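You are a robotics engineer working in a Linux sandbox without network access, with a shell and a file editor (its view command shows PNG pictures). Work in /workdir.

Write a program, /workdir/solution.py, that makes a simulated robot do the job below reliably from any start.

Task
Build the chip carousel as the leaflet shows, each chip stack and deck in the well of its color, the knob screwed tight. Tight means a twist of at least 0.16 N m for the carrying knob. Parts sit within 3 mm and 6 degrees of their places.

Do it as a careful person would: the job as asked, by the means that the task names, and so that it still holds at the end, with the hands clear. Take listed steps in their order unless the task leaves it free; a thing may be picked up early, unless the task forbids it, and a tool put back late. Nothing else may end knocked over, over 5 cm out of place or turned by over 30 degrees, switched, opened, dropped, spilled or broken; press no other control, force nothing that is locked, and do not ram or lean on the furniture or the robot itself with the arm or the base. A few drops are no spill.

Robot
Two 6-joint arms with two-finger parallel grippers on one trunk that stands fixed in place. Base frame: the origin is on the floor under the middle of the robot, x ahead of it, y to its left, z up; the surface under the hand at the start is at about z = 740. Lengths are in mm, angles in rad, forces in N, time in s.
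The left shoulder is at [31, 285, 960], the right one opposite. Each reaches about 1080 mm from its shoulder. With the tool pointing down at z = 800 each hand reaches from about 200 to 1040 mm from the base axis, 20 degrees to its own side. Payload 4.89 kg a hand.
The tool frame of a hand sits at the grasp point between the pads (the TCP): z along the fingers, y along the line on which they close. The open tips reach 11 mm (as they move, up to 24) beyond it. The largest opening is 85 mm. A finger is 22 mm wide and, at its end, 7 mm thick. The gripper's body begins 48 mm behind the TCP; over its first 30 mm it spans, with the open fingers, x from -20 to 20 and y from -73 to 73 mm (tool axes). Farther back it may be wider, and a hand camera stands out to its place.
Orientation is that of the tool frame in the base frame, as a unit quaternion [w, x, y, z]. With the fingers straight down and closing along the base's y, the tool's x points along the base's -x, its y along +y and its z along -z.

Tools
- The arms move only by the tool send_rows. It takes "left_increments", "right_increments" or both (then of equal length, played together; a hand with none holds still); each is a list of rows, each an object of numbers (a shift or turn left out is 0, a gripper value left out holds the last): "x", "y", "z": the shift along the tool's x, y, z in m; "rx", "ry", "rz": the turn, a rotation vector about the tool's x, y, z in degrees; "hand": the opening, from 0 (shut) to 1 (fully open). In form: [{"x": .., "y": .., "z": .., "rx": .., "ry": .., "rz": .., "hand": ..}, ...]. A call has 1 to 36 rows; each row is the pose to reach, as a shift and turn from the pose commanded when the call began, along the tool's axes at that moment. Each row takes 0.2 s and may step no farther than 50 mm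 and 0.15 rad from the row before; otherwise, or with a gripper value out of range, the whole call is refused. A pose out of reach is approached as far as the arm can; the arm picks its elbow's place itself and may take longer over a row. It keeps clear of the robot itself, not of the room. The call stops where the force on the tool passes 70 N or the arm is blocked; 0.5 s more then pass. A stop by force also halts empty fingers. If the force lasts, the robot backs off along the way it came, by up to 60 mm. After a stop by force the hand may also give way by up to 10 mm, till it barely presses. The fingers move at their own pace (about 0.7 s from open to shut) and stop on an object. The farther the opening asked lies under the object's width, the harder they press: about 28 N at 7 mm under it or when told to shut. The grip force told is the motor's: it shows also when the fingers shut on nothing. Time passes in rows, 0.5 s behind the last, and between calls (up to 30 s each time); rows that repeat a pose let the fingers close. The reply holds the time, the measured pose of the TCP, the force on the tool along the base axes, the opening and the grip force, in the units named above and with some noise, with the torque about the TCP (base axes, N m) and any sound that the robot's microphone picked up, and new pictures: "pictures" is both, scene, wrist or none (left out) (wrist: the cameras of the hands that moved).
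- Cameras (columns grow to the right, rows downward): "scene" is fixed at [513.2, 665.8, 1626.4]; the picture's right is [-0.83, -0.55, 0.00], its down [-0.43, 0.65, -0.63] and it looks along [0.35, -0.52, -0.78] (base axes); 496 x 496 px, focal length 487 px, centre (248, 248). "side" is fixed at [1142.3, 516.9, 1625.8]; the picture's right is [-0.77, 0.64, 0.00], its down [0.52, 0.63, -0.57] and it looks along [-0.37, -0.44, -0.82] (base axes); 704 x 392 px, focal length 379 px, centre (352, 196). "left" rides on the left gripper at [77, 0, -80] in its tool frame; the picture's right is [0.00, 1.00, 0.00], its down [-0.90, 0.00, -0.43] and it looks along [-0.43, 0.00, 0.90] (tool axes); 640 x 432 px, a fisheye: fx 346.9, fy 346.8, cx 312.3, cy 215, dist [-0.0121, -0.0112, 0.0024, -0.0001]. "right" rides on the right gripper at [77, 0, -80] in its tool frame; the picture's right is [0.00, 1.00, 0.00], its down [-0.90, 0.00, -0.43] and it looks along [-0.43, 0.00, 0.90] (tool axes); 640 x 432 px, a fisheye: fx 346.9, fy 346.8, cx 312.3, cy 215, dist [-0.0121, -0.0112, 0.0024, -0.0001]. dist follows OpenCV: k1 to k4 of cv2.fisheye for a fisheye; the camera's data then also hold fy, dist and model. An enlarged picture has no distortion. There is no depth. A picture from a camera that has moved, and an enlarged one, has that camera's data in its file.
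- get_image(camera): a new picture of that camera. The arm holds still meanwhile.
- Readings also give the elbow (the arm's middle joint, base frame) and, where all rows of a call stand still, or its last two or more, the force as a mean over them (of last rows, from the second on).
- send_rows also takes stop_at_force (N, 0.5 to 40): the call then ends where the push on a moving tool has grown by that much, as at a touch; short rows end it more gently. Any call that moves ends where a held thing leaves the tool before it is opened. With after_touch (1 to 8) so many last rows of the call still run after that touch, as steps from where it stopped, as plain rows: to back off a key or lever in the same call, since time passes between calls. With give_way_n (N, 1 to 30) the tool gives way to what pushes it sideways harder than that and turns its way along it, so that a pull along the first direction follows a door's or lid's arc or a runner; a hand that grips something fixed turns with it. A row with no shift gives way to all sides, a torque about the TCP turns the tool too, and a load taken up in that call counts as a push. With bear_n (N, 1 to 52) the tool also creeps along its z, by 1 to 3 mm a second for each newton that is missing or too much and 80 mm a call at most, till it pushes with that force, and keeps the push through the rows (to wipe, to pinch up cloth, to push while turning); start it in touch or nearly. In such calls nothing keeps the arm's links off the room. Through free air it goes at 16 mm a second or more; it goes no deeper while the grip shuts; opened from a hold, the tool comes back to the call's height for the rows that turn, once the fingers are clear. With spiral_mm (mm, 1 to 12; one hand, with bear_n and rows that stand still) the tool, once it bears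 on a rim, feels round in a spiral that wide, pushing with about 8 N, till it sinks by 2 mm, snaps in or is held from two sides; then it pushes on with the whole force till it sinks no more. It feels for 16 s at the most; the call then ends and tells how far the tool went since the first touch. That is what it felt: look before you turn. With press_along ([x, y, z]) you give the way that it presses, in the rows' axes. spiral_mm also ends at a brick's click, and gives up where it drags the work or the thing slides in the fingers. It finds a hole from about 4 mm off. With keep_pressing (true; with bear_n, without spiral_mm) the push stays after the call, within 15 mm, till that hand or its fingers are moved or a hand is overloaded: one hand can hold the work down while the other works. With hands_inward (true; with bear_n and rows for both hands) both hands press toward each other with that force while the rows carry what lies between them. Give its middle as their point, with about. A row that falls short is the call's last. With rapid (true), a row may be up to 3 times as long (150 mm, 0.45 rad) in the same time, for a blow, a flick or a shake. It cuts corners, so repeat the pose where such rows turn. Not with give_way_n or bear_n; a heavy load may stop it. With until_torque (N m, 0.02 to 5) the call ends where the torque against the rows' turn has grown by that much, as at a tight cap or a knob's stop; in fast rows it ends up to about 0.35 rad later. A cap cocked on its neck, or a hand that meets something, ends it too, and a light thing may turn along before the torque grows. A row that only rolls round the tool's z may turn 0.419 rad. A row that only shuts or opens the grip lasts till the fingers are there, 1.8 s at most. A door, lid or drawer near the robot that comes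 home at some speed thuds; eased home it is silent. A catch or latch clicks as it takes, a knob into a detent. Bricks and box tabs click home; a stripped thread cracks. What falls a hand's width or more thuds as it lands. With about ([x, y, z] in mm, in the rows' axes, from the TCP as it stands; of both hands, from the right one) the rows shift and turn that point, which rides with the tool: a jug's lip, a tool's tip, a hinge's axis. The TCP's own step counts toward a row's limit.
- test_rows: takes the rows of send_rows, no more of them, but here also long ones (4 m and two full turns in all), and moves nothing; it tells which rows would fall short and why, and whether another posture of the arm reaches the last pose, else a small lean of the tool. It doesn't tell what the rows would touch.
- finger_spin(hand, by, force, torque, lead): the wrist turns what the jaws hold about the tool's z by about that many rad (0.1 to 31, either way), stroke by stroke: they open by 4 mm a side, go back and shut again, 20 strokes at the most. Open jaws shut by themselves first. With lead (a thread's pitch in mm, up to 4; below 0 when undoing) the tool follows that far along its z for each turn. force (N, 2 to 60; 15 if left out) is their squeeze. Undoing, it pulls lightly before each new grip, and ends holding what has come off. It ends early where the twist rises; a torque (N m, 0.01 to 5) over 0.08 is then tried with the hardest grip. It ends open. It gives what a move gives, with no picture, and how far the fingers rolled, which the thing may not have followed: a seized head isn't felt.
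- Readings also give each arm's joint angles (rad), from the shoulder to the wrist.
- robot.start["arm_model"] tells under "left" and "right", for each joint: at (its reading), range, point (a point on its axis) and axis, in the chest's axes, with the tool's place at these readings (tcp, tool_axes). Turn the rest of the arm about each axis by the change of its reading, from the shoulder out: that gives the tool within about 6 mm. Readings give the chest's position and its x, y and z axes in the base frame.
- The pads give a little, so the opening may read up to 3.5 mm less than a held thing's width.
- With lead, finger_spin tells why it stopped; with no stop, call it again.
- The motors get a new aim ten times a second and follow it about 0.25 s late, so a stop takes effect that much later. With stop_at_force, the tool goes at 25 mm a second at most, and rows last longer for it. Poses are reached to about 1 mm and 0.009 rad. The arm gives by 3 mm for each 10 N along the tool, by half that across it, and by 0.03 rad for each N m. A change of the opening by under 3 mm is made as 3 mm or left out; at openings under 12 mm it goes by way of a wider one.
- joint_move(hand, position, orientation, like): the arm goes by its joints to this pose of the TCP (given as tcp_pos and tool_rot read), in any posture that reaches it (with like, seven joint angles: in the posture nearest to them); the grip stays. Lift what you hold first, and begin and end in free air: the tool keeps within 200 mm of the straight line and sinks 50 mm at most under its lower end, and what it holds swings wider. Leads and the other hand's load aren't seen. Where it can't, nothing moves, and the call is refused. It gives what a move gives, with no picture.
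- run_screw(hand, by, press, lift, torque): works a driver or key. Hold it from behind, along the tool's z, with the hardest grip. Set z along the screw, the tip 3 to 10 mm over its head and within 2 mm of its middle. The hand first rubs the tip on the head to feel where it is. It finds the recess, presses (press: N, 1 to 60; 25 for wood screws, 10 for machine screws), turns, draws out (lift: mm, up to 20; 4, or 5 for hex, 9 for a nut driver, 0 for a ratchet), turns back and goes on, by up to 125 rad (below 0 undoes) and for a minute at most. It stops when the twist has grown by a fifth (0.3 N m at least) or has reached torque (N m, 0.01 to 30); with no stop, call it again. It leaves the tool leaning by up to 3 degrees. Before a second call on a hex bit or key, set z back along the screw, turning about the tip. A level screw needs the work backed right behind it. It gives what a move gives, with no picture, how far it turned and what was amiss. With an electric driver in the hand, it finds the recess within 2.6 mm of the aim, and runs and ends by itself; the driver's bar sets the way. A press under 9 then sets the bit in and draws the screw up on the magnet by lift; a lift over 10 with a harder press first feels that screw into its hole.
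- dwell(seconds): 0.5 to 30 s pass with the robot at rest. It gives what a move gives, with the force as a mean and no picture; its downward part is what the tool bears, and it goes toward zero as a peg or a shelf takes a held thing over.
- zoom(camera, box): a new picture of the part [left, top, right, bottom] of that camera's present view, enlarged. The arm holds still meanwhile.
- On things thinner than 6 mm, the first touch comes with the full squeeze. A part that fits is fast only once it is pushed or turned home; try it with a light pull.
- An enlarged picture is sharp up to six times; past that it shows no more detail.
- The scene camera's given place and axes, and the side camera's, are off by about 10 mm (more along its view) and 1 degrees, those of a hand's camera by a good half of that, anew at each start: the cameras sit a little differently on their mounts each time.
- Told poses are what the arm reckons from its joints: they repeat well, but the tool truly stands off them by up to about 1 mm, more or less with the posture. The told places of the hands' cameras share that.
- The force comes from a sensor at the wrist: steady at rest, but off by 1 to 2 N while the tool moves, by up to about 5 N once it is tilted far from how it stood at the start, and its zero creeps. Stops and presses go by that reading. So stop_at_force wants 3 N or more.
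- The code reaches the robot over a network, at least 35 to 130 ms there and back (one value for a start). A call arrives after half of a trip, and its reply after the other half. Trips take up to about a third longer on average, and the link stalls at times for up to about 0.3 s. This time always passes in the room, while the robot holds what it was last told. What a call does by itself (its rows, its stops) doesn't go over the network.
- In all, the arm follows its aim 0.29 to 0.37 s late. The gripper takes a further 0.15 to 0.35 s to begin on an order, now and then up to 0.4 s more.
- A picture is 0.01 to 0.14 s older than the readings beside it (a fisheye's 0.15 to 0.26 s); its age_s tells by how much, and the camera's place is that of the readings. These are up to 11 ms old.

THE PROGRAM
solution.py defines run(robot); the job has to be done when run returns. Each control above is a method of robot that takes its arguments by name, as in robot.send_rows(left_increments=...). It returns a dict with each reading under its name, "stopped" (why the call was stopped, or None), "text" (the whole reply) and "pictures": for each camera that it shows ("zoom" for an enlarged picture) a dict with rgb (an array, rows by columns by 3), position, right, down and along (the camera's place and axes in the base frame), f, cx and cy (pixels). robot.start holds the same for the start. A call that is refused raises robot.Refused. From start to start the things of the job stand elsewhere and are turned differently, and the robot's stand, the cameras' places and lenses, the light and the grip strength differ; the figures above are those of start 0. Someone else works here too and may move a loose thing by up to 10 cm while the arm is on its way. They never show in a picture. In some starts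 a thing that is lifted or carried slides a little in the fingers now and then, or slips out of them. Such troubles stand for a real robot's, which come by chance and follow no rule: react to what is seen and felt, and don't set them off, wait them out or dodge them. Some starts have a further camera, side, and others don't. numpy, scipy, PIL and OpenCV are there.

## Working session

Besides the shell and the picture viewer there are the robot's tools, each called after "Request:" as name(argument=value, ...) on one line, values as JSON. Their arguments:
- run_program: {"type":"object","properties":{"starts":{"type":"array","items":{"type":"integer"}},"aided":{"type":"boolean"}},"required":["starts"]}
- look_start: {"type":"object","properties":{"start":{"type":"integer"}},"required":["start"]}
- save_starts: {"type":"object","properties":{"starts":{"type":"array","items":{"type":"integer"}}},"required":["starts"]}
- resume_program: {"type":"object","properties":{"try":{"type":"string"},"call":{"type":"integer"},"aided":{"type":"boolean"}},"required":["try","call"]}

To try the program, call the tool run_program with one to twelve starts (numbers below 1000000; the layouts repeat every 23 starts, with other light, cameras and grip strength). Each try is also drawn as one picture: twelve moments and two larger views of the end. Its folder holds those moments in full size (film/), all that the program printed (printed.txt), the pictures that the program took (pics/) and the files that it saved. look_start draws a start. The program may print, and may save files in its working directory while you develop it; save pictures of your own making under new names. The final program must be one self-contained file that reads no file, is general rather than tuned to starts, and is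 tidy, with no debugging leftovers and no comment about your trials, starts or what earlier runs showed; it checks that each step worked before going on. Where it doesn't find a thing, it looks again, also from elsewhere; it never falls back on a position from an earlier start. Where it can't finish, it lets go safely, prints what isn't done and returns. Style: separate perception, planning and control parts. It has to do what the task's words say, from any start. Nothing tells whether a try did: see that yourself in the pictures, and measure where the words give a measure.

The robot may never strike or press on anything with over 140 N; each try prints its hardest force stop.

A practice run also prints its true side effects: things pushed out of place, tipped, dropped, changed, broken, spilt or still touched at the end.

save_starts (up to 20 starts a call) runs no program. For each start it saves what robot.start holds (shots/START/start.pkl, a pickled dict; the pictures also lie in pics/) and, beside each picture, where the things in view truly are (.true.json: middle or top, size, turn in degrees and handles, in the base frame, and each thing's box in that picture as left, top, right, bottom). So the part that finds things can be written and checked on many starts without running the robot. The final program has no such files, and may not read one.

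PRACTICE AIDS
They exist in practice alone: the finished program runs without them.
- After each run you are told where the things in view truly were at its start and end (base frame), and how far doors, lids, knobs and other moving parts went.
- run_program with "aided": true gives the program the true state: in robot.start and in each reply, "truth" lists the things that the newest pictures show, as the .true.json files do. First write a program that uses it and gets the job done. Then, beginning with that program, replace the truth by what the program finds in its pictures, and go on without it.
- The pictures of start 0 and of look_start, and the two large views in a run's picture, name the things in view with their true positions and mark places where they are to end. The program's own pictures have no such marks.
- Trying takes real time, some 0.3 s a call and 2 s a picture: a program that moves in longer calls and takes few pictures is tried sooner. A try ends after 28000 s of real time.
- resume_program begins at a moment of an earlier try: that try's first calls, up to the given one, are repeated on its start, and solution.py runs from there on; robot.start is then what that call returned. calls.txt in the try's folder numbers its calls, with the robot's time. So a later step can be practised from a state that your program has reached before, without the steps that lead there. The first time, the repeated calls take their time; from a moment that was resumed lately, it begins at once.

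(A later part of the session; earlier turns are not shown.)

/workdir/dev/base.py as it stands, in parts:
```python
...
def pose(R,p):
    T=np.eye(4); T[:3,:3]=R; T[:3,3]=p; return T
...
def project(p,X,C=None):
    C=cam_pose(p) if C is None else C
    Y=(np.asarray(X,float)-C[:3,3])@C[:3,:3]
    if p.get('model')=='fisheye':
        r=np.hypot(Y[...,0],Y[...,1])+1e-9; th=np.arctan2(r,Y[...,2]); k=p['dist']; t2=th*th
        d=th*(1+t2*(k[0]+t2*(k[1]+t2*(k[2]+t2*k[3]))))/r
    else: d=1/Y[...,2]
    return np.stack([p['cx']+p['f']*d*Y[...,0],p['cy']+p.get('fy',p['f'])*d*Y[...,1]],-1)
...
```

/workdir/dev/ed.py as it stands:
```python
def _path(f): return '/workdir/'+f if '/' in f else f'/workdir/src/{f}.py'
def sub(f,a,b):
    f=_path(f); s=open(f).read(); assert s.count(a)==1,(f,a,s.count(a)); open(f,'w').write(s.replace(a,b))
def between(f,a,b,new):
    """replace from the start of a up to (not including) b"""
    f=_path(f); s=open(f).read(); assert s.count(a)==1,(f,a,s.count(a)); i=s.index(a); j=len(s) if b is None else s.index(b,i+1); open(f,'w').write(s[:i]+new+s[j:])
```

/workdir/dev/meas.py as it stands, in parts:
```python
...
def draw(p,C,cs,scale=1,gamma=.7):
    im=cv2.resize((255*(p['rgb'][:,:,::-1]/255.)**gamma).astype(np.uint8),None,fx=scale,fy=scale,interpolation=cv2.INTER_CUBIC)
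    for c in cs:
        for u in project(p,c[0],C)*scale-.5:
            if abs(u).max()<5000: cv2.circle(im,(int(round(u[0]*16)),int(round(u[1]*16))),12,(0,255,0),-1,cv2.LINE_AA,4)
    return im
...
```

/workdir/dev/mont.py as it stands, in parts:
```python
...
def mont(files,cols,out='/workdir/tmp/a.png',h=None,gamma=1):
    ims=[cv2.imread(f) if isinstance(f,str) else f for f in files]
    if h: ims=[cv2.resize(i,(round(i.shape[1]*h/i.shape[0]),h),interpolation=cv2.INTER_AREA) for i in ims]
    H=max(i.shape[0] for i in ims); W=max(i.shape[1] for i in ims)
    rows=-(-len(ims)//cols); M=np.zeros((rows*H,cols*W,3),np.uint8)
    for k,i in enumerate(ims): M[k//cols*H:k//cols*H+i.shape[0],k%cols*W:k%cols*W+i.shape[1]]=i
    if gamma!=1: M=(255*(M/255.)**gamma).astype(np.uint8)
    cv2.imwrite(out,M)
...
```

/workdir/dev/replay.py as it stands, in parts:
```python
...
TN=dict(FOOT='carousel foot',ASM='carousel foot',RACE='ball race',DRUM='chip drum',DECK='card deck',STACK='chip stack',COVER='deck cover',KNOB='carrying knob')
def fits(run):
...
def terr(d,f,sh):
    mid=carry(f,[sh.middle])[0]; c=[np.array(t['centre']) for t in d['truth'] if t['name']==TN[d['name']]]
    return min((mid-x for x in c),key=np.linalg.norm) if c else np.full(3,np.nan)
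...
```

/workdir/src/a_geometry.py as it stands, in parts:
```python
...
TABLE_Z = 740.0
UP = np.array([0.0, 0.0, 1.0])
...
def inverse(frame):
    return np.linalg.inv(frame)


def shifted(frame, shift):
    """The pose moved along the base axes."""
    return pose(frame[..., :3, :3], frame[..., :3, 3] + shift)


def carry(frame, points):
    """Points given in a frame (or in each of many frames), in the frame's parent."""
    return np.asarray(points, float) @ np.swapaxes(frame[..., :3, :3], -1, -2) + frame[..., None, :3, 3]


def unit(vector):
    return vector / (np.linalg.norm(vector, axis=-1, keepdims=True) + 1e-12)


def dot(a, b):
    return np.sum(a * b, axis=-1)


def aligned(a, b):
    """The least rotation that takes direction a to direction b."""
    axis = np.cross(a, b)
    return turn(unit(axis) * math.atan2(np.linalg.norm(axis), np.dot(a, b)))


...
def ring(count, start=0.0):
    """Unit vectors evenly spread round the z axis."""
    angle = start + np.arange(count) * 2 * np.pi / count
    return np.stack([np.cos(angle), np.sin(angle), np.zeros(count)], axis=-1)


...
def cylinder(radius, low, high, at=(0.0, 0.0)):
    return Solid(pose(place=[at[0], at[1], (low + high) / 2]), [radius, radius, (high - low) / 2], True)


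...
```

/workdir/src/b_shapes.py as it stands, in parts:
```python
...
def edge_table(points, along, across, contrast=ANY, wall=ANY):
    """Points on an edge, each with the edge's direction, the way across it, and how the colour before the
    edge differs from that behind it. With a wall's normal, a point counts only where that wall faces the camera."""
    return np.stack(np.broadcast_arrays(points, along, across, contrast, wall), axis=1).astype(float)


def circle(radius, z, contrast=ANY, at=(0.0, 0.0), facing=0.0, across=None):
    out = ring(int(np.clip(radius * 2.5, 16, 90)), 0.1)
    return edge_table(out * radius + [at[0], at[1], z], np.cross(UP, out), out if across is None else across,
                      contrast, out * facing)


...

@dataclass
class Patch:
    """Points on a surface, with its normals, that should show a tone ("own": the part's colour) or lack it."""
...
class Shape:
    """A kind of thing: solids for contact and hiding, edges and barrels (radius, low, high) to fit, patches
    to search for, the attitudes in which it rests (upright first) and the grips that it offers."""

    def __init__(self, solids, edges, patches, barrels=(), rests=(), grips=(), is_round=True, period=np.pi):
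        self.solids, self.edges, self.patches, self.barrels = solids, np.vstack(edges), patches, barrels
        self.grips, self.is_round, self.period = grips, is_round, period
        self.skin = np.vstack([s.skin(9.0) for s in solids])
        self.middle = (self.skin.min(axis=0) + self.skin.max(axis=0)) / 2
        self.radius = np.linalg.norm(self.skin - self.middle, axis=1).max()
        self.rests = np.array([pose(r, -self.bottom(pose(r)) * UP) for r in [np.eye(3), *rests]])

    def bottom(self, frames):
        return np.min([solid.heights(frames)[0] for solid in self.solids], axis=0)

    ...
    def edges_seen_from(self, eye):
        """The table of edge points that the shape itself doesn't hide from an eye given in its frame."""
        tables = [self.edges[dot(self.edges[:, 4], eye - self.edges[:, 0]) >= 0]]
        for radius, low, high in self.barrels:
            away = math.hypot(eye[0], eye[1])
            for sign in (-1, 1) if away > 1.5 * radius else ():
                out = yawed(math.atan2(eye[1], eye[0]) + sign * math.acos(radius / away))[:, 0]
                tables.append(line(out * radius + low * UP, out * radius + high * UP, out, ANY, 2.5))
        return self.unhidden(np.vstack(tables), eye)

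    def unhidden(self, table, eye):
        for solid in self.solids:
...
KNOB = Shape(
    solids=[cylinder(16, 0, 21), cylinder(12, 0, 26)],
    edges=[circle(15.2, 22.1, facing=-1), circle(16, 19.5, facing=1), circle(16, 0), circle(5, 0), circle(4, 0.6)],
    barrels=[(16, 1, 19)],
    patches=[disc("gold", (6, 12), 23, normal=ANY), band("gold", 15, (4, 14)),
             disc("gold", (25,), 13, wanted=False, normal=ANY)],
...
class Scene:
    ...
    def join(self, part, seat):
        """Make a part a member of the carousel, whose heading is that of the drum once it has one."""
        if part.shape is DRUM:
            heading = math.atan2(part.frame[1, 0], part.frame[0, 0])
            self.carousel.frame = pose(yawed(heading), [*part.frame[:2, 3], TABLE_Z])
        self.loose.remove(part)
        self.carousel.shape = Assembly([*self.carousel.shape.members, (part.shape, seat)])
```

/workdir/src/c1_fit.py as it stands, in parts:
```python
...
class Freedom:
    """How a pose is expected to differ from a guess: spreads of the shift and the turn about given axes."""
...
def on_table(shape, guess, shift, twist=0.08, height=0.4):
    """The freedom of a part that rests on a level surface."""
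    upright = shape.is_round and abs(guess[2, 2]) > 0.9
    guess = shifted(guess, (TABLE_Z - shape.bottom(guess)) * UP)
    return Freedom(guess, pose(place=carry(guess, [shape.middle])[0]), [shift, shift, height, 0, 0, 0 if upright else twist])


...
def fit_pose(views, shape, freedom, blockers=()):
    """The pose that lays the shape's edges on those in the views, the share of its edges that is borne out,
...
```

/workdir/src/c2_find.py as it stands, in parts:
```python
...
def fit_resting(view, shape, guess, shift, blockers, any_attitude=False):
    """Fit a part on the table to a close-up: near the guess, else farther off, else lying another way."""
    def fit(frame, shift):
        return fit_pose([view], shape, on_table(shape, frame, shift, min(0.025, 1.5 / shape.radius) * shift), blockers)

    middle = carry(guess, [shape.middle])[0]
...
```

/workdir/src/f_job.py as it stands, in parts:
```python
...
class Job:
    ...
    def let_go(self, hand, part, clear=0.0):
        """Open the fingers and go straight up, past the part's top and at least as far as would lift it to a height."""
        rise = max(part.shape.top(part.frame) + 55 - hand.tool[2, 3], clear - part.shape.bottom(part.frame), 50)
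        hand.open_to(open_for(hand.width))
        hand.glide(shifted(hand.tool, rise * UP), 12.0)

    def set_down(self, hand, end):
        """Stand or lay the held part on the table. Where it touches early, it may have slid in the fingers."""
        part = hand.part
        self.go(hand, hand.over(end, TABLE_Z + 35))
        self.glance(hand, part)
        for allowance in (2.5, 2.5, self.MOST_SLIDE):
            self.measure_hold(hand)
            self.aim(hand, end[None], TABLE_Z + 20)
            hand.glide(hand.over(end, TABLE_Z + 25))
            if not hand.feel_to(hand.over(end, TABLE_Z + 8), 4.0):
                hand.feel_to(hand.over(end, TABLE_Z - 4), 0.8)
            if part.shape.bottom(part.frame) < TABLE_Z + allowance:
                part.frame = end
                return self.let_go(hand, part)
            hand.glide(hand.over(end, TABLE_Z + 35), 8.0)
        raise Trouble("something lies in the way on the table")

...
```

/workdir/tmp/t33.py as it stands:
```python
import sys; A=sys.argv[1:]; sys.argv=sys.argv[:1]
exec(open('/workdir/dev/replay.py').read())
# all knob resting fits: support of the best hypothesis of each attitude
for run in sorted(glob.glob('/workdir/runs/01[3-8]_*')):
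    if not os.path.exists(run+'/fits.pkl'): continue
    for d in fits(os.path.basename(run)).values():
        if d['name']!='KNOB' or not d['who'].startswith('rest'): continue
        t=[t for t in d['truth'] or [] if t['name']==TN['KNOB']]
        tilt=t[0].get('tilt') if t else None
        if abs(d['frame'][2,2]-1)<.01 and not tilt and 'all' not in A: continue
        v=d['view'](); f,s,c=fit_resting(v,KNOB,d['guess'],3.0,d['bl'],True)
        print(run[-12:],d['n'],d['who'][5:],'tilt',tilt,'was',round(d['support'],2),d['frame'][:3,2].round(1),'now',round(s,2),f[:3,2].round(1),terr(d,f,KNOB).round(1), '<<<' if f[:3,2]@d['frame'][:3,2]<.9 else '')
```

```bash
cd /workdir; cat > tmp/t34.py <<'EOF'
import sys; A=sys.argv[1:]; sys.argv=sys.argv[:1]
exec(open('/workdir/dev/replay.py').read())
ims=[]
for run,n in (('018_start24',225),('018_start23',134),('018_start25',155),('016_start29',139),('016_start30',143),('018_start23',138)):
    d=fits(run)[n]; v=d['view'](); u=v.project(carry(d['frame'],[KNOB.middle]))[0].astype(int); r=int(27*v.focus[0]/np.linalg.norm(v.eye-d['frame'][:3,3]))
    im=cv2.copyMakeBorder((255*(v.rgb[:,:,::-1]/255.)**.7).astype(np.uint8),300,300,300,300,0)[u[1]+300-r:u[1]+300+r,u[0]+300-r:u[0]+300+r]
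    ims.append(cv2.resize(im,(486,486),interpolation=cv2.INTER_CUBIC))
    t=[t for t in d['truth'] if t['name']==TN['KNOB']][0]; print(t, unit(v.eye-d['frame'][:3,3]))
mont(ims,3,h=486)
EOF
python3 tmp/t34.py
```

```text
{'name': 'carrying knob', 'centre': [769.0, 173.0, 756.0], 'size': [32.0, 32.0, 26.0], 'yaw': 170.0, 'tilt': 85, 'foot_top_z': [739.0, 773.0]} [-0.1   0.39  0.92]
{'name': 'carrying knob', 'centre': [925.0, 123.0, 756.0], 'size': [32.0, 32.0, 26.0], 'yaw': -89.0, 'tilt': 86, 'foot_top_z': [732.0, 779.0]} [-0.06  0.6   0.8 ]
{'name': 'carrying knob', 'centre': [454.0, 371.0, 756.0], 'size': [32.0, 32.0, 26.0], 'yaw': 142.0, 'tilt': 85, 'foot_top_z': [739.0, 773.0]} [-0.1  -0.61  0.79]
{'name': 'carrying knob', 'centre': [805.0, 103.0, 754.0], 'size': [32.0, 32.0, 26.0], 'yaw': 78.0, 'tilt': 167, 'foot_top_z': [737.0, 772.0]} [0.34 0.2  0.92]
{'name': 'carrying knob', 'centre': [739.0, -158.0, 756.0], 'size': [32.0, 32.0, 26.0], 'yaw': -120.0, 'tilt': 89, 'foot_top_z': [737.0, 774.0]} [-0.77  0.46  0.44]
{'name': 'carrying knob', 'centre': [781.0, 301.0, 756.0], 'size': [32.0, 32.0, 26.0], 'yaw': 89.0, 'tilt': 90, 'foot_top_z': [734.0, 778.0]} [-0.87 -0.02  0.49]
```

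View /workdir/tmp/a.png

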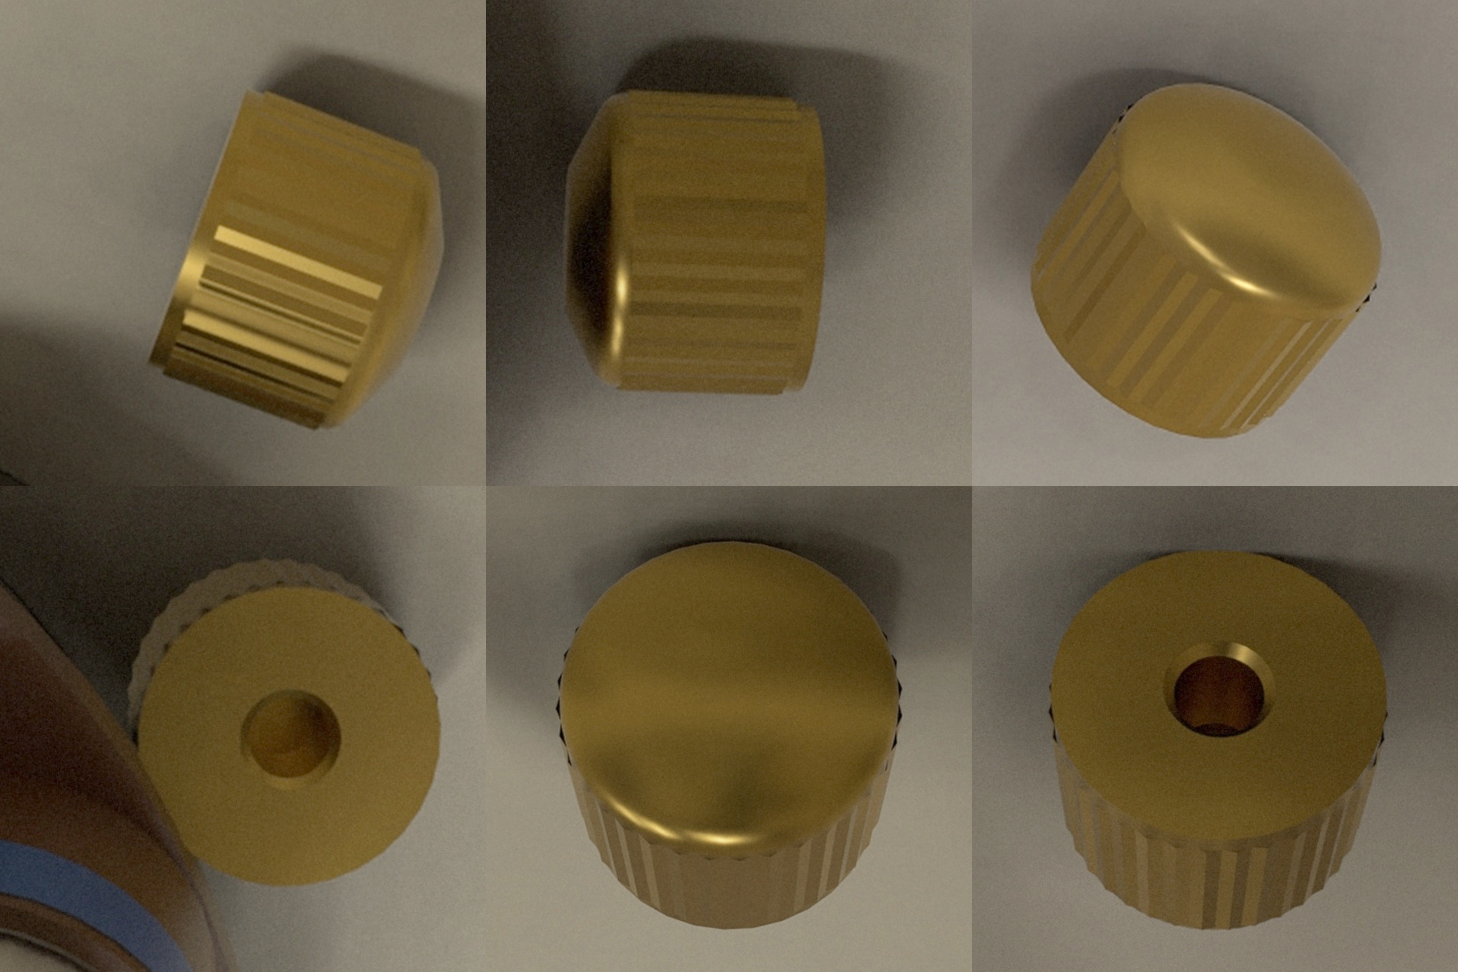

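```bash
cd /workdir; cp -r src tmp/src_before_knob; cat > tmp/e1.py <<'EOF'
exec(open('/workdir/dev/ed.py').read())
sub('b_shapes','''@dataclass
class Patch:''','''def dome(*profile):
    """Points on a rounded top, and its normals there; the profile lists radius, height and the normal's rise."""
    steps = np.linspace(0, len(profile) - 1, 6 * len(profile))
    radius, z, rise = (np.repeat(np.interp(steps, range(len(profile)), values), 36)[:, None] for values in zip(*profile))
    out = np.vstack([ring(36, i) for i, _ in enumerate(steps)])
    return out * radius + z * UP, out * np.cos(rise) + np.sin(rise) * UP


@dataclass
class Patch:''')
sub('b_shapes','''edges and barrels (radius, low, high) to fit, patches
    to search for,''','''edges, barrels (radius, low, high) and domes to fit,
    patches to search for,''')
sub('b_shapes','''barrels=(), rests=(), grips=(), is_round=True, period=np.pi):
        self.solids, self.edges, self.patches, self.barrels = solids, np.vstack(edges), patches, barrels
        self.grips, self.is_round, self.period = grips, is_round, period''','''barrels=(), domes=(), rests=(), grips=(), is_round=True, period=np.pi):
        self.solids, self.edges, self.barrels, self.domes = solids, np.vstack(edges), barrels, domes
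        self.patches, self.grips, self.is_round, self.period = patches, grips, is_round, period''')
sub('b_shapes','''        return self.unhidden(np.vstack(tables), eye)

    def unhidden''','''        for points, normals in self.domes:
            way = unit(eye - points)
            tables.append(edge_table(points, np.cross(normals, way), normals)[np.abs(dot(normals, way)) < 0.04])
        return self.unhidden(np.vstack(tables), eye)

    def unhidden''')
sub('b_shapes','''    solids=[cylinder(16, 0, 21), cylinder(12, 0, 26)],
    edges=[circle(15.2, 22.1, facing=-1), circle(16, 19.5, facing=1), circle(16, 0), circle(5, 0), circle(4, 0.6)],
    barrels=[(16, 1, 19)],''','''    solids=[cylinder(16, 0, 21), cylinder(6, 0, 26)],
    edges=[circle(16.2, 19.8, facing=1), circle(16, 0), circle(5, 0), circle(4, 0.9)],
    barrels=[(16.4, 1, 20)],
    domes=[dome((16, 20.3, 0), (15.6, 21.4, 0.55), (14.6, 22.4, 1.1), (8, 25, 1.25), (4, 25.6, 1.45))],''')
sub('c1_fit','''    """The freedom of a part that rests on a level surface."""
    upright = shape.is_round and abs(guess[2, 2]) > 0.9
    guess = shifted(guess, (TABLE_Z - shape.bottom(guess)) * UP)
    return Freedom(guess, pose(place=carry(guess, [shape.middle])[0]), [shift, shift, height, 0, 0, 0 if upright else twist])
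''','''    """The freedom of a part that rests on a level surface; one with a dome may lean unless it stands upright."""
    twist *= not (shape.is_round and abs(guess[2, 2]) > 0.9)
    lean = 0.08 * (len(shape.domes) and guess[2, 2] < 0.9)
    guess = shifted(guess, (TABLE_Z - shape.bottom(guess)) * UP)
    return Freedom(guess, pose(place=carry(guess, [shape.middle])[0]), [shift, shift, height, lean, lean, twist])


def levelled(shape, frame):
    """The pose turned about the part's middle till its z is plumb or level."""
    axis, middle = frame[:3, 2], pose(place=carry(frame, [shape.middle])[0])
    return middle @ pose(aligned(axis, axis * (UP if abs(axis[2]) > 0.7 else 1 - UP))) @ inverse(middle) @ frame
''')
sub('c2_find','''        return fit_pose([view], shape, on_table(shape, frame, shift, min(0.025, 1.5 / shape.radius) * shift), blockers)
''','''        freedom = on_table(shape, frame, shift, min(0.025, 1.5 / shape.radius) * shift)
        frame, support, count = fit_pose([view], shape, freedom, blockers)
        return levelled(shape, frame), support, count
''')
EOF
python3 tmp/e1.py; python3 tmp/t33.py
```

```text
015_start109 123 inspect tilt 180 was 0.82 [ 0.  0. -1.] now 0.77 [-0. -0. -1.] [ 0.   0.4 -0.3] 
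/016_start29 139 inspect tilt 167 was 0.5 [ 0.5 -0.9  0. ] now 0.84 [-0. -0. -1.] [ 1.1  0.7 -0.6] <<<
/016_start29 141 inspect tilt 167 was 0.61 [-0.3  1.   0. ] now 0.77 [-0. -0. -1.] [ 0.8  0.6 -0.6] <<<
/016_start30 135 inspect tilt 180 was 0.81 [ 0.  0. -1.] now 0.86 [-0.  0. -1.] [0.3 1.8 0.2] 
/016_start30 136 measure tilt 180 was 0.89 [ 0.  0. -1.] now 0.89 [-0.  0. -1.] [-1.7  1.3 -0.6] 
/016_start30 137 measure tilt 180 was 0.96 [ 0.  0. -1.] now 0.95 [ 0. -0. -1.] [-1.3  1.3 -0.5] 
/016_start30 139 inspect tilt 180 was 0.76 [ 0.  0. -1.] now 0.49 [ 0.7  0.7 -0. ] [3.  0.1 2.5] <<<
/016_start30 140 measure tilt 180 was 0.95 [ 0.  0. -1.] now 0.89 [-0. -0. -1.] [-0.5  0.1 -0.4] 
/016_start30 141 measure tilt 180 was 0.94 [ 0.  0. -1.] now 0.83 [-0. -0. -1.] [-0.6  0.2 -0.7] 
/016_start30 143 measure tilt 89 was 0.84 [-0.9  0.5  0. ] now 0.86 [-0.9  0.5  0. ] [ 1.6  1.2 -0.5] 
/016_start30 144 measure tilt 89 was 0.98 [-0.8  0.5  0. ] now 0.98 [-0.9  0.5 -0. ] [ 1.3  1.5 -0.3] 
/018_start23 134 inspect tilt 86 was 0.59 [1.  0.2 0. ] now 0.78 [-1.  -0.1  0. ] [-1.3  0.1  0.1] <<<
/018_start23 135 measure tilt 86 was 0.79 [1.  0.1 0. ] now 0.83 [-1.  -0.1  0. ] [-0.3  0.1 -0.1] <<<
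/018_start23 136 measure tilt 86 was 0.75 [1.  0.1 0. ] now 0.89 [-1.  -0.1  0. ] [ 0.1  0.1 -0.2] <<<
/018_start23 138 measure tilt 90 was 0.68 [-1.  0.  0.] now 0.87 [ 1. -0.  0.] [-0.8 -0.4 -0.5] <<<
/018_start23 139 measure tilt 90 was 0.89 [-1.  0.  0.] now 0.91 [-1.  0. -0.] [-6.6 -0.2 -0.8] 
/018_start23 143 measure tilt 180 was 0.49 [0. 0. 1.] now 0.8 [-0. -0. -1.] [-0.5 -0.1 -0.1] <<<
/018_start23 144 measure tilt 180 was 0.62 [0. 0. 1.] now 0.84 [-0. -0. -1.] [-0.7  0.  -0.1] <<<
/018_start24 225 inspect tilt 85 was 0.55 [-1.   0.2  0. ] now 0.58 [ 1.  -0.2  0. ] [ 0.2 -0.2  0.2] <<<
/018_start24 226 measure tilt 85 was 0.58 [-1.   0.2  0. ] now 0.73 [ 1.  -0.2  0. ] [ 0.1 -1.   0. ] <<<
/018_start24 227 measure tilt 85 was 0.74 [-1.   0.2  0. ] now 0.82 [ 1.  -0.2  0. ] [-0.1 -1.  -0. ] <<<
/018_start24 229 measure tilt 85 was 0.64 [-1.  0.  0.] now 0.8 [-1. -0. -0.] [-5.7 -1.2 -1. ] 
/018_start24 230 measure tilt 85 was 0.76 [-1. -0.  0.] now 0.83 [-1. -0. -0.] [-7.5 -1.2 -1. ] 
/018_start24 234 measure tilt 180 was 0.57 [0. 0. 1.] now 0.81 [-0.  0. -1.] [-0.3 -0.5 -0.1] <<<
/018_start24 235 measure tilt 180 was 0.45 [0. 0. 1.] now 0.83 [-0. -0. -1.] [-0.6 -0.5 -0.2] <<<
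/018_start25 155 inspect tilt 85 was 0.75 [-0.6 -0.8  0. ] now 0.63 [ 0.6  0.8 -0. ] [ 3.3  3.  -0.3] <<<
/018_start25 156 measure tilt 85 was 0.72 [-0.6 -0.8  0. ] now 0.84 [-0.6 -0.8  0. ] [-0.6 -0.6 -0.6] 
/018_start25 157 measure tilt 85 was 0.81 [-0.6 -0.8  0. ] now 0.97 [-0.6 -0.8  0. ] [-0.8 -0.8 -0.8] 
```

```bash
cd /workdir; cat > tmp/t35.py <<'EOF'
import sys; A=sys.argv[1:]; sys.argv=sys.argv[:1]
exec(open('/workdir/dev/replay.py').read())
_bf=best_fit; ims=[]
for run,n in (('016_start30',139),('018_start23',139),('018_start24',225),('018_start24',229),('018_start24',230),('018_start25',155)):
    d=fits(run)[n]; v=d['view'](); L=[]
    def best_fit(f): L.extend(f); return _bf(f)
    fit_resting(v,KNOB,d['guess'],3.0,d['bl'],True)
    print(run,n,' | '.join(f"{s:.2f} c{c} {f[:3,2].round(1)} e{np.linalg.norm(terr(d,f,KNOB)):.1f}" for f,s,c in sorted(L,key=lambda x:-x[1])[:5]))
    f=min(L,key=lambda x:np.linalg.norm(terr(d,x[0],KNOB))); print('    nearest',f[1:],f[0][:3,2],terr(d,f[0],KNOB))
    ims.append(draw(v,[(KNOB,f[0])],bl=d['bl']))
mont(ims,3,h=520)
EOF
python3 tmp/t35.py
```

```text
016_start30 139 0.77 c92 [ 0. -0. -1.] e1.8 | 0.71 c76 [0. 0. 1.] e2.3 | 0.53 c126 [-0.3  1.   0. ] e2.7 | 0.50 c138 [-1. -0.  0.] e4.3 | 0.50 c127 [0.1 1.  0. ] e2.9
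    nearest (np.float64(0.7683592807699403), 92) [ 0. -0. -1.] [ 0.15 -1.74 -0.18]
018_start23 139 0.92 c59 [-1.   0.1  0. ] e6.8 | 0.92 c57 [-1.   0.1  0. ] e6.7 | 0.91 c58 [-1.   0.1  0. ] e6.6 | 0.91 c54 [-1.  0. -0.] e6.7 | 0.90 c56 [-1.  -0.1  0. ] e6.9
    nearest (np.float64(0.7851538878234618), 82) [ 1.    0.05 -0.  ] [-1.12  0.42 -0.86]
018_start24 225 0.59 c140 [-1.   0.1 -0. ] e6.5 | 0.58 c176 [ 1.  -0.2  0. ] e0.4 | 0.55 c176 [ 1.  -0.2  0. ] e0.4 | 0.53 c174 [-1.  -0.2 -0. ] e2.9 | 0.51 c130 [ 0.2  1.  -0. ] e21.3
    nearest (np.float64(0.5773266202486347), 176) [ 0.99 -0.16  0.  ] [ 0.24 -0.2   0.17]
018_start24 229 0.84 c121 [1. 0. 0.] e1.2 | 0.80 c80 [-1. -0. -0.] e5.9 | 0.77 c76 [-1. -0. -0.] e5.7 | 0.75 c80 [-1. -0. -0.] e5.9 | 0.74 c83 [-1. -0. -0.] e5.9
    nearest (np.float64(0.41018141503765554), 126) [ 0.82 -0.57 -0.  ] [ 0.14 -0.23 -0.35]
018_start24 230 0.86 c118 [1. 0. 0.] e1.4 | 0.84 c118 [1. 0. 0.] e1.4 | 0.83 c75 [-1. -0. -0.] e7.7 | 0.83 c75 [-1. -0. -0.] e7.7 | 0.82 c118 [1. 0. 0.] e1.4
    nearest (np.float64(0.842621322540436), 118) [1.   0.01 0.  ] [ 0.19 -1.12 -0.74]
018_start25 155 0.84 c87 [-0.6 -0.8  0. ] e0.7 | 0.82 c84 [-0.6 -0.8  0. ] e0.7 | 0.63 c128 [ 0.6  0.8 -0. ] e4.5 | 0.62 c128 [ 0.6  0.8 -0. ] e4.5 | 0.62 c117 [ 0.6 -0.8  0. ] e3.6
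    nearest (np.float64(0.821974379220931), 84) [-0.62 -0.78  0.  ] [ 0.18 -0.66 -0.23]
```

View /workdir/tmp/a.png

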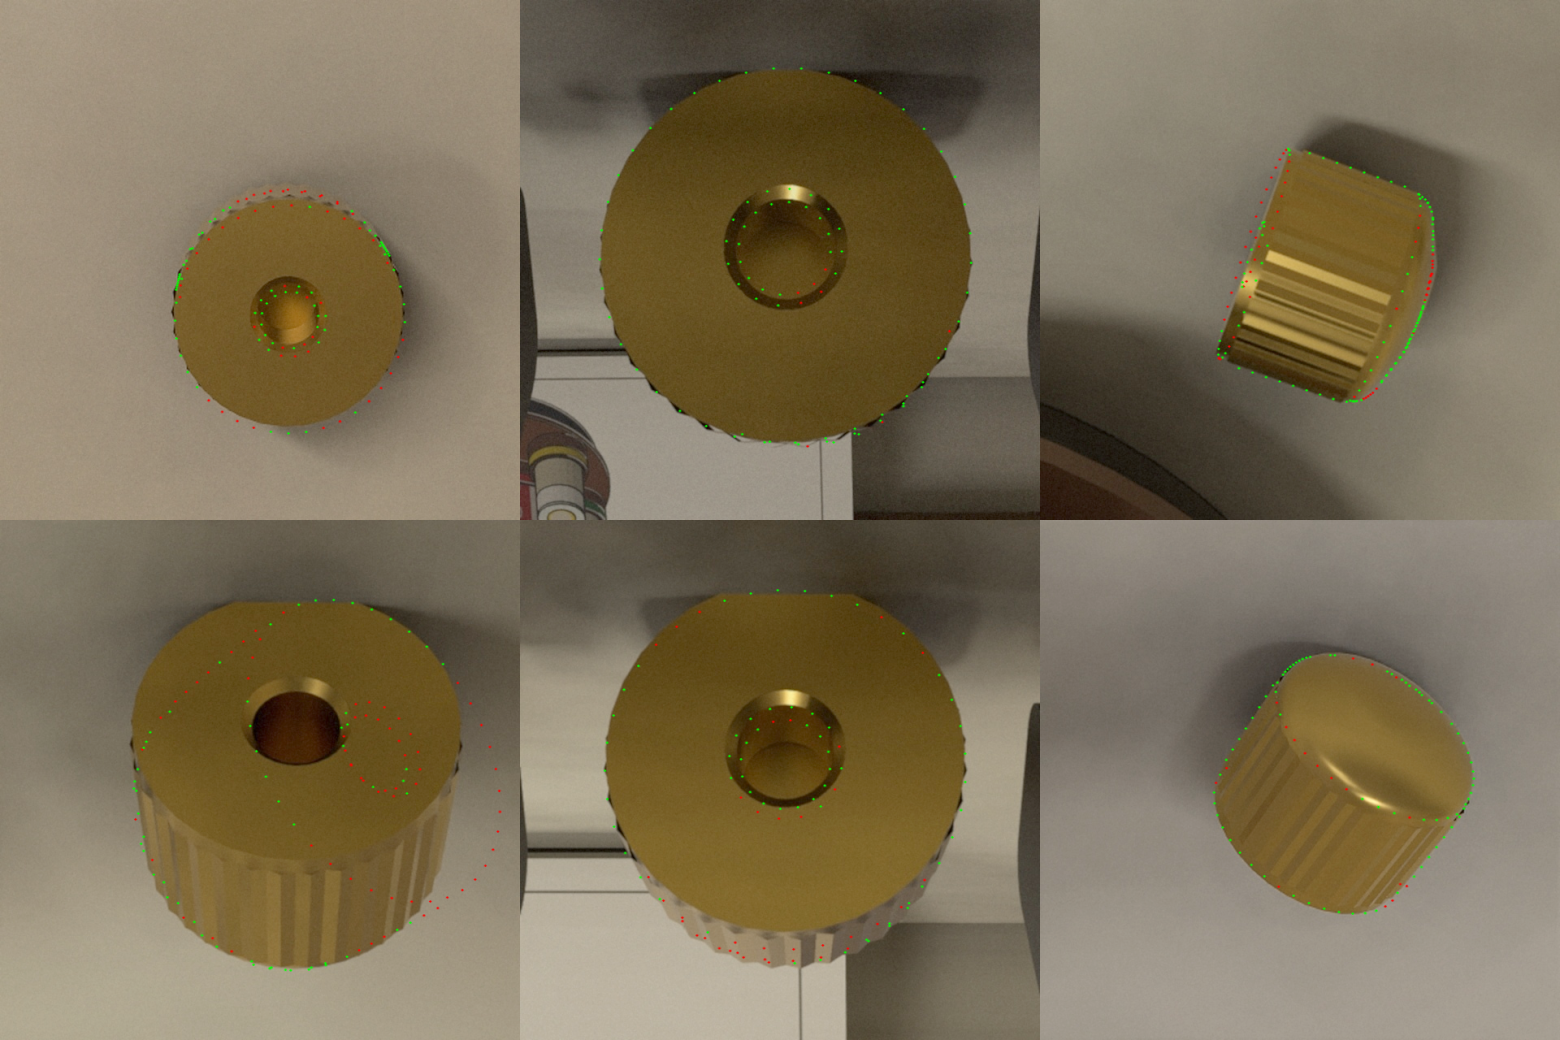

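```bash
cd /workdir; cat > tmp/e2.py <<'EOF'
exec(open('/workdir/dev/ed.py').read())
between('b_shapes','def dome(*profile):','@dataclass\nclass Patch','''def dome(*profile):
    """Points on a rounded top, and its normals there; the profile lists radius, height and the normal's rise."""
    steps, points, normals = np.linspace(0, len(profile) - 1, 5 * len(profile)), [], []
    for i, step in enumerate(steps):
        radius, z, rise = (np.interp(step, range(len(profile)), values) for values in zip(*profile))
        out = ring(int(2 * radius), i)
        points.append(out * radius + z * UP)
        normals.append(out * math.cos(rise) + math.sin(rise) * UP)
    return np.vstack(points), np.vstack(normals)


''')
sub('b_shapes','''(8, 25, 1.25), (4, 25.6, 1.45))''','''(8, 25, 1.25))''')
sub('f_job','''                part.frame = end
                return self.let_go(hand, part)''','''                part.frame, part.is_inspected = end, False
                return self.let_go(hand, part)''')
EOF
python3 tmp/e2.py; sed -i "s/d\['guess'\],3.0,d\['bl'\],True/d['guess'],5.0,d['bl'],True/" tmp/t33.py; python3 tmp/t33.py | cut -c1-150 > tmp/o1 & python3 tmp/t21.py rest,held,seat KNOB; wait; cat tmp/o1
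```

```text
/013_start31 120 seat:is_seated KNOB 0.88 0.91 75 [-2.1   0.54  1.64] [-1.1   0.17  0.11] 1.2
s/012_start0 124 seat:is_seated KNOB 0.91 0.92 73 [-1.75  0.49  1.51] [-0.57  0.41 -0.36] 1.3
held:measure_hold KNOB 17 sup [0.76 0.86] [0.77 0.85] err [1.05 2.28] [0.86 2.19]
rest:inspect KNOB 9 sup [0.7  0.72] [0.69 0.74] err [0.47 1.31] [0.53 0.98]
rest:measure KNOB 20 sup [0.09 0.76] [0.1  0.77] err [ 0.81 92.07] [ 0.9  92.67]
seat:is_seated KNOB 8 sup [0.83 0.88] [0.84 0.88] err [1.5  2.72] [1.12 1.88]
25.009908165
015_start109 123 inspect tilt 180 was 0.82 [ 0.  0. -1.] now 0.76 [-0. -0. -1.] [ 0.   0.4 -0.4] 
/016_start29 139 inspect tilt 167 was 0.5 [ 0.5 -0.9  0. ] now 0.83 [-0. -0. -1.] [ 1.2  0.7 -0.6] <<<
/016_start29 141 inspect tilt 167 was 0.61 [-0.3  1.   0. ] now 0.75 [-0. -0. -1.] [ 0.8  0.6 -0.6] <<<
/016_start30 135 inspect tilt 180 was 0.81 [ 0.  0. -1.] now 0.87 [-0.  0. -1.] [0.4 1.8 0.2] 
/016_start30 136 measure tilt 180 was 0.89 [ 0.  0. -1.] now 0.91 [ 0.  0. -1.] [-1.1  1.1 -0.6] 
/016_start30 137 measure tilt 180 was 0.96 [ 0.  0. -1.] now 0.95 [ 0. -0. -1.] [-1.3  1.3 -0.5] 
/016_start30 139 inspect tilt 180 was 0.76 [ 0.  0. -1.] now 0.77 [ 0. -0. -1.] [ 0.5 -1.6 -0.1] 
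/016_start30 140 measure tilt 180 was 0.95 [ 0.  0. -1.] now 0.84 [-0.  0. -1.] [-1.3  0.5 -0.3] 
/016_start30 141 measure tilt 180 was 0.94 [ 0.  0. -1.] now 0.85 [-0. -0. -1.] [-0.8  0.2 -0.6] 
/016_start30 143 measure tilt 89 was 0.84 [-0.9  0.5  0. ] now 0.85 [-0.9  0.5 -0. ] [ 1.8  1.2 -0.9] 
/016_start30 144 measure tilt 89 was 0.98 [-0.8  0.5  0. ] now 0.98 [-0.9  0.5 -0. ] [ 1.2  1.5 -0.2] 
/018_start23 134 inspect tilt 86 was 0.59 [1.  0.2 0. ] now 0.68 [ 1.   0.1 -0. ] [ 4.   0.4 -0.5] 
/018_start23 135 measure tilt 86 was 0.79 [1.  0.1 0. ] now 0.85 [-1.  -0.1  0. ] [-0.3  0.1  0. ] <<<
/018_start23 136 measure tilt 86 was 0.75 [1.  0.1 0. ] now 0.9 [-1.  -0.1  0. ] [-0.1  0.  -0.5] <<<
/018_start23 138 measure tilt 90 was 0.68 [-1.  0.  0.] now 0.8 [-1.  0.  0.] [-6.  -0.3 -0.5] 
/018_start23 139 measure tilt 90 was 0.89 [-1.  0.  0.] now 0.91 [-1.  0. -0.] [-6.4 -0.3 -0.9] 
/018_start23 143 measure tilt 180 was 0.49 [0. 0. 1.] now 0.81 [-0.  0. -1.] [-0.4 -0.1 -0.1] <<<
/018_start23 144 measure tilt 180 was 0.62 [0. 0. 1.] now 0.85 [-0.  0. -1.] [-0.7  0.  -0.1] <<<
/018_start24 225 inspect tilt 85 was 0.55 [-1.   0.2  0. ] now 0.83 [ 1.  -0.2  0. ] [ 0.2 -0.3 -0.1] <<<
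/018_start24 226 measure tilt 85 was 0.58 [-1.   0.2  0. ] now 0.74 [ 1.  -0.2  0. ] [ 0.1 -1.   0. ] <<<
/018_start24 227 measure tilt 85 was 0.74 [-1.   0.2  0. ] now 0.79 [ 1.  -0.2  0. ] [-0.1 -1.   0.1] <<<
/018_start24 229 measure tilt 85 was 0.64 [-1.  0.  0.] now 0.81 [-1. -0. -0.] [-6.1 -1.2 -0.8] 
/018_start24 230 measure tilt 85 was 0.76 [-1. -0.  0.] now 0.85 [1. 0. 0.] [ 0.2 -1.1 -0.8] <<<
/018_start24 234 measure tilt 180 was 0.57 [0. 0. 1.] now 0.82 [-0.  0. -1.] [-0.3 -0.5 -0.1] <<<
/018_start24 235 measure tilt 180 was 0.45 [0. 0. 1.] now 0.84 [-0.  0. -1.] [-0.6 -0.5 -0.2] <<<
/018_start25 155 inspect tilt 85 was 0.75 [-0.6 -0.8  0. ] now 0.8 [-0.6 -0.8  0. ] [ 0.2 -0.6 -0.3] 
/018_start25 156 measure tilt 85 was 0.72 [-0.6 -0.8  0. ] now 0.79 [-0.6 -0.8 -0. ] [-0.6 -0.9 -0.9] 
/018_start25 157 measure tilt 85 was 0.81 [-0.6 -0.8  0. ] now 0.97 [-0.6 -0.8  0. ] [-0.9 -0.8 -0.8] 
```

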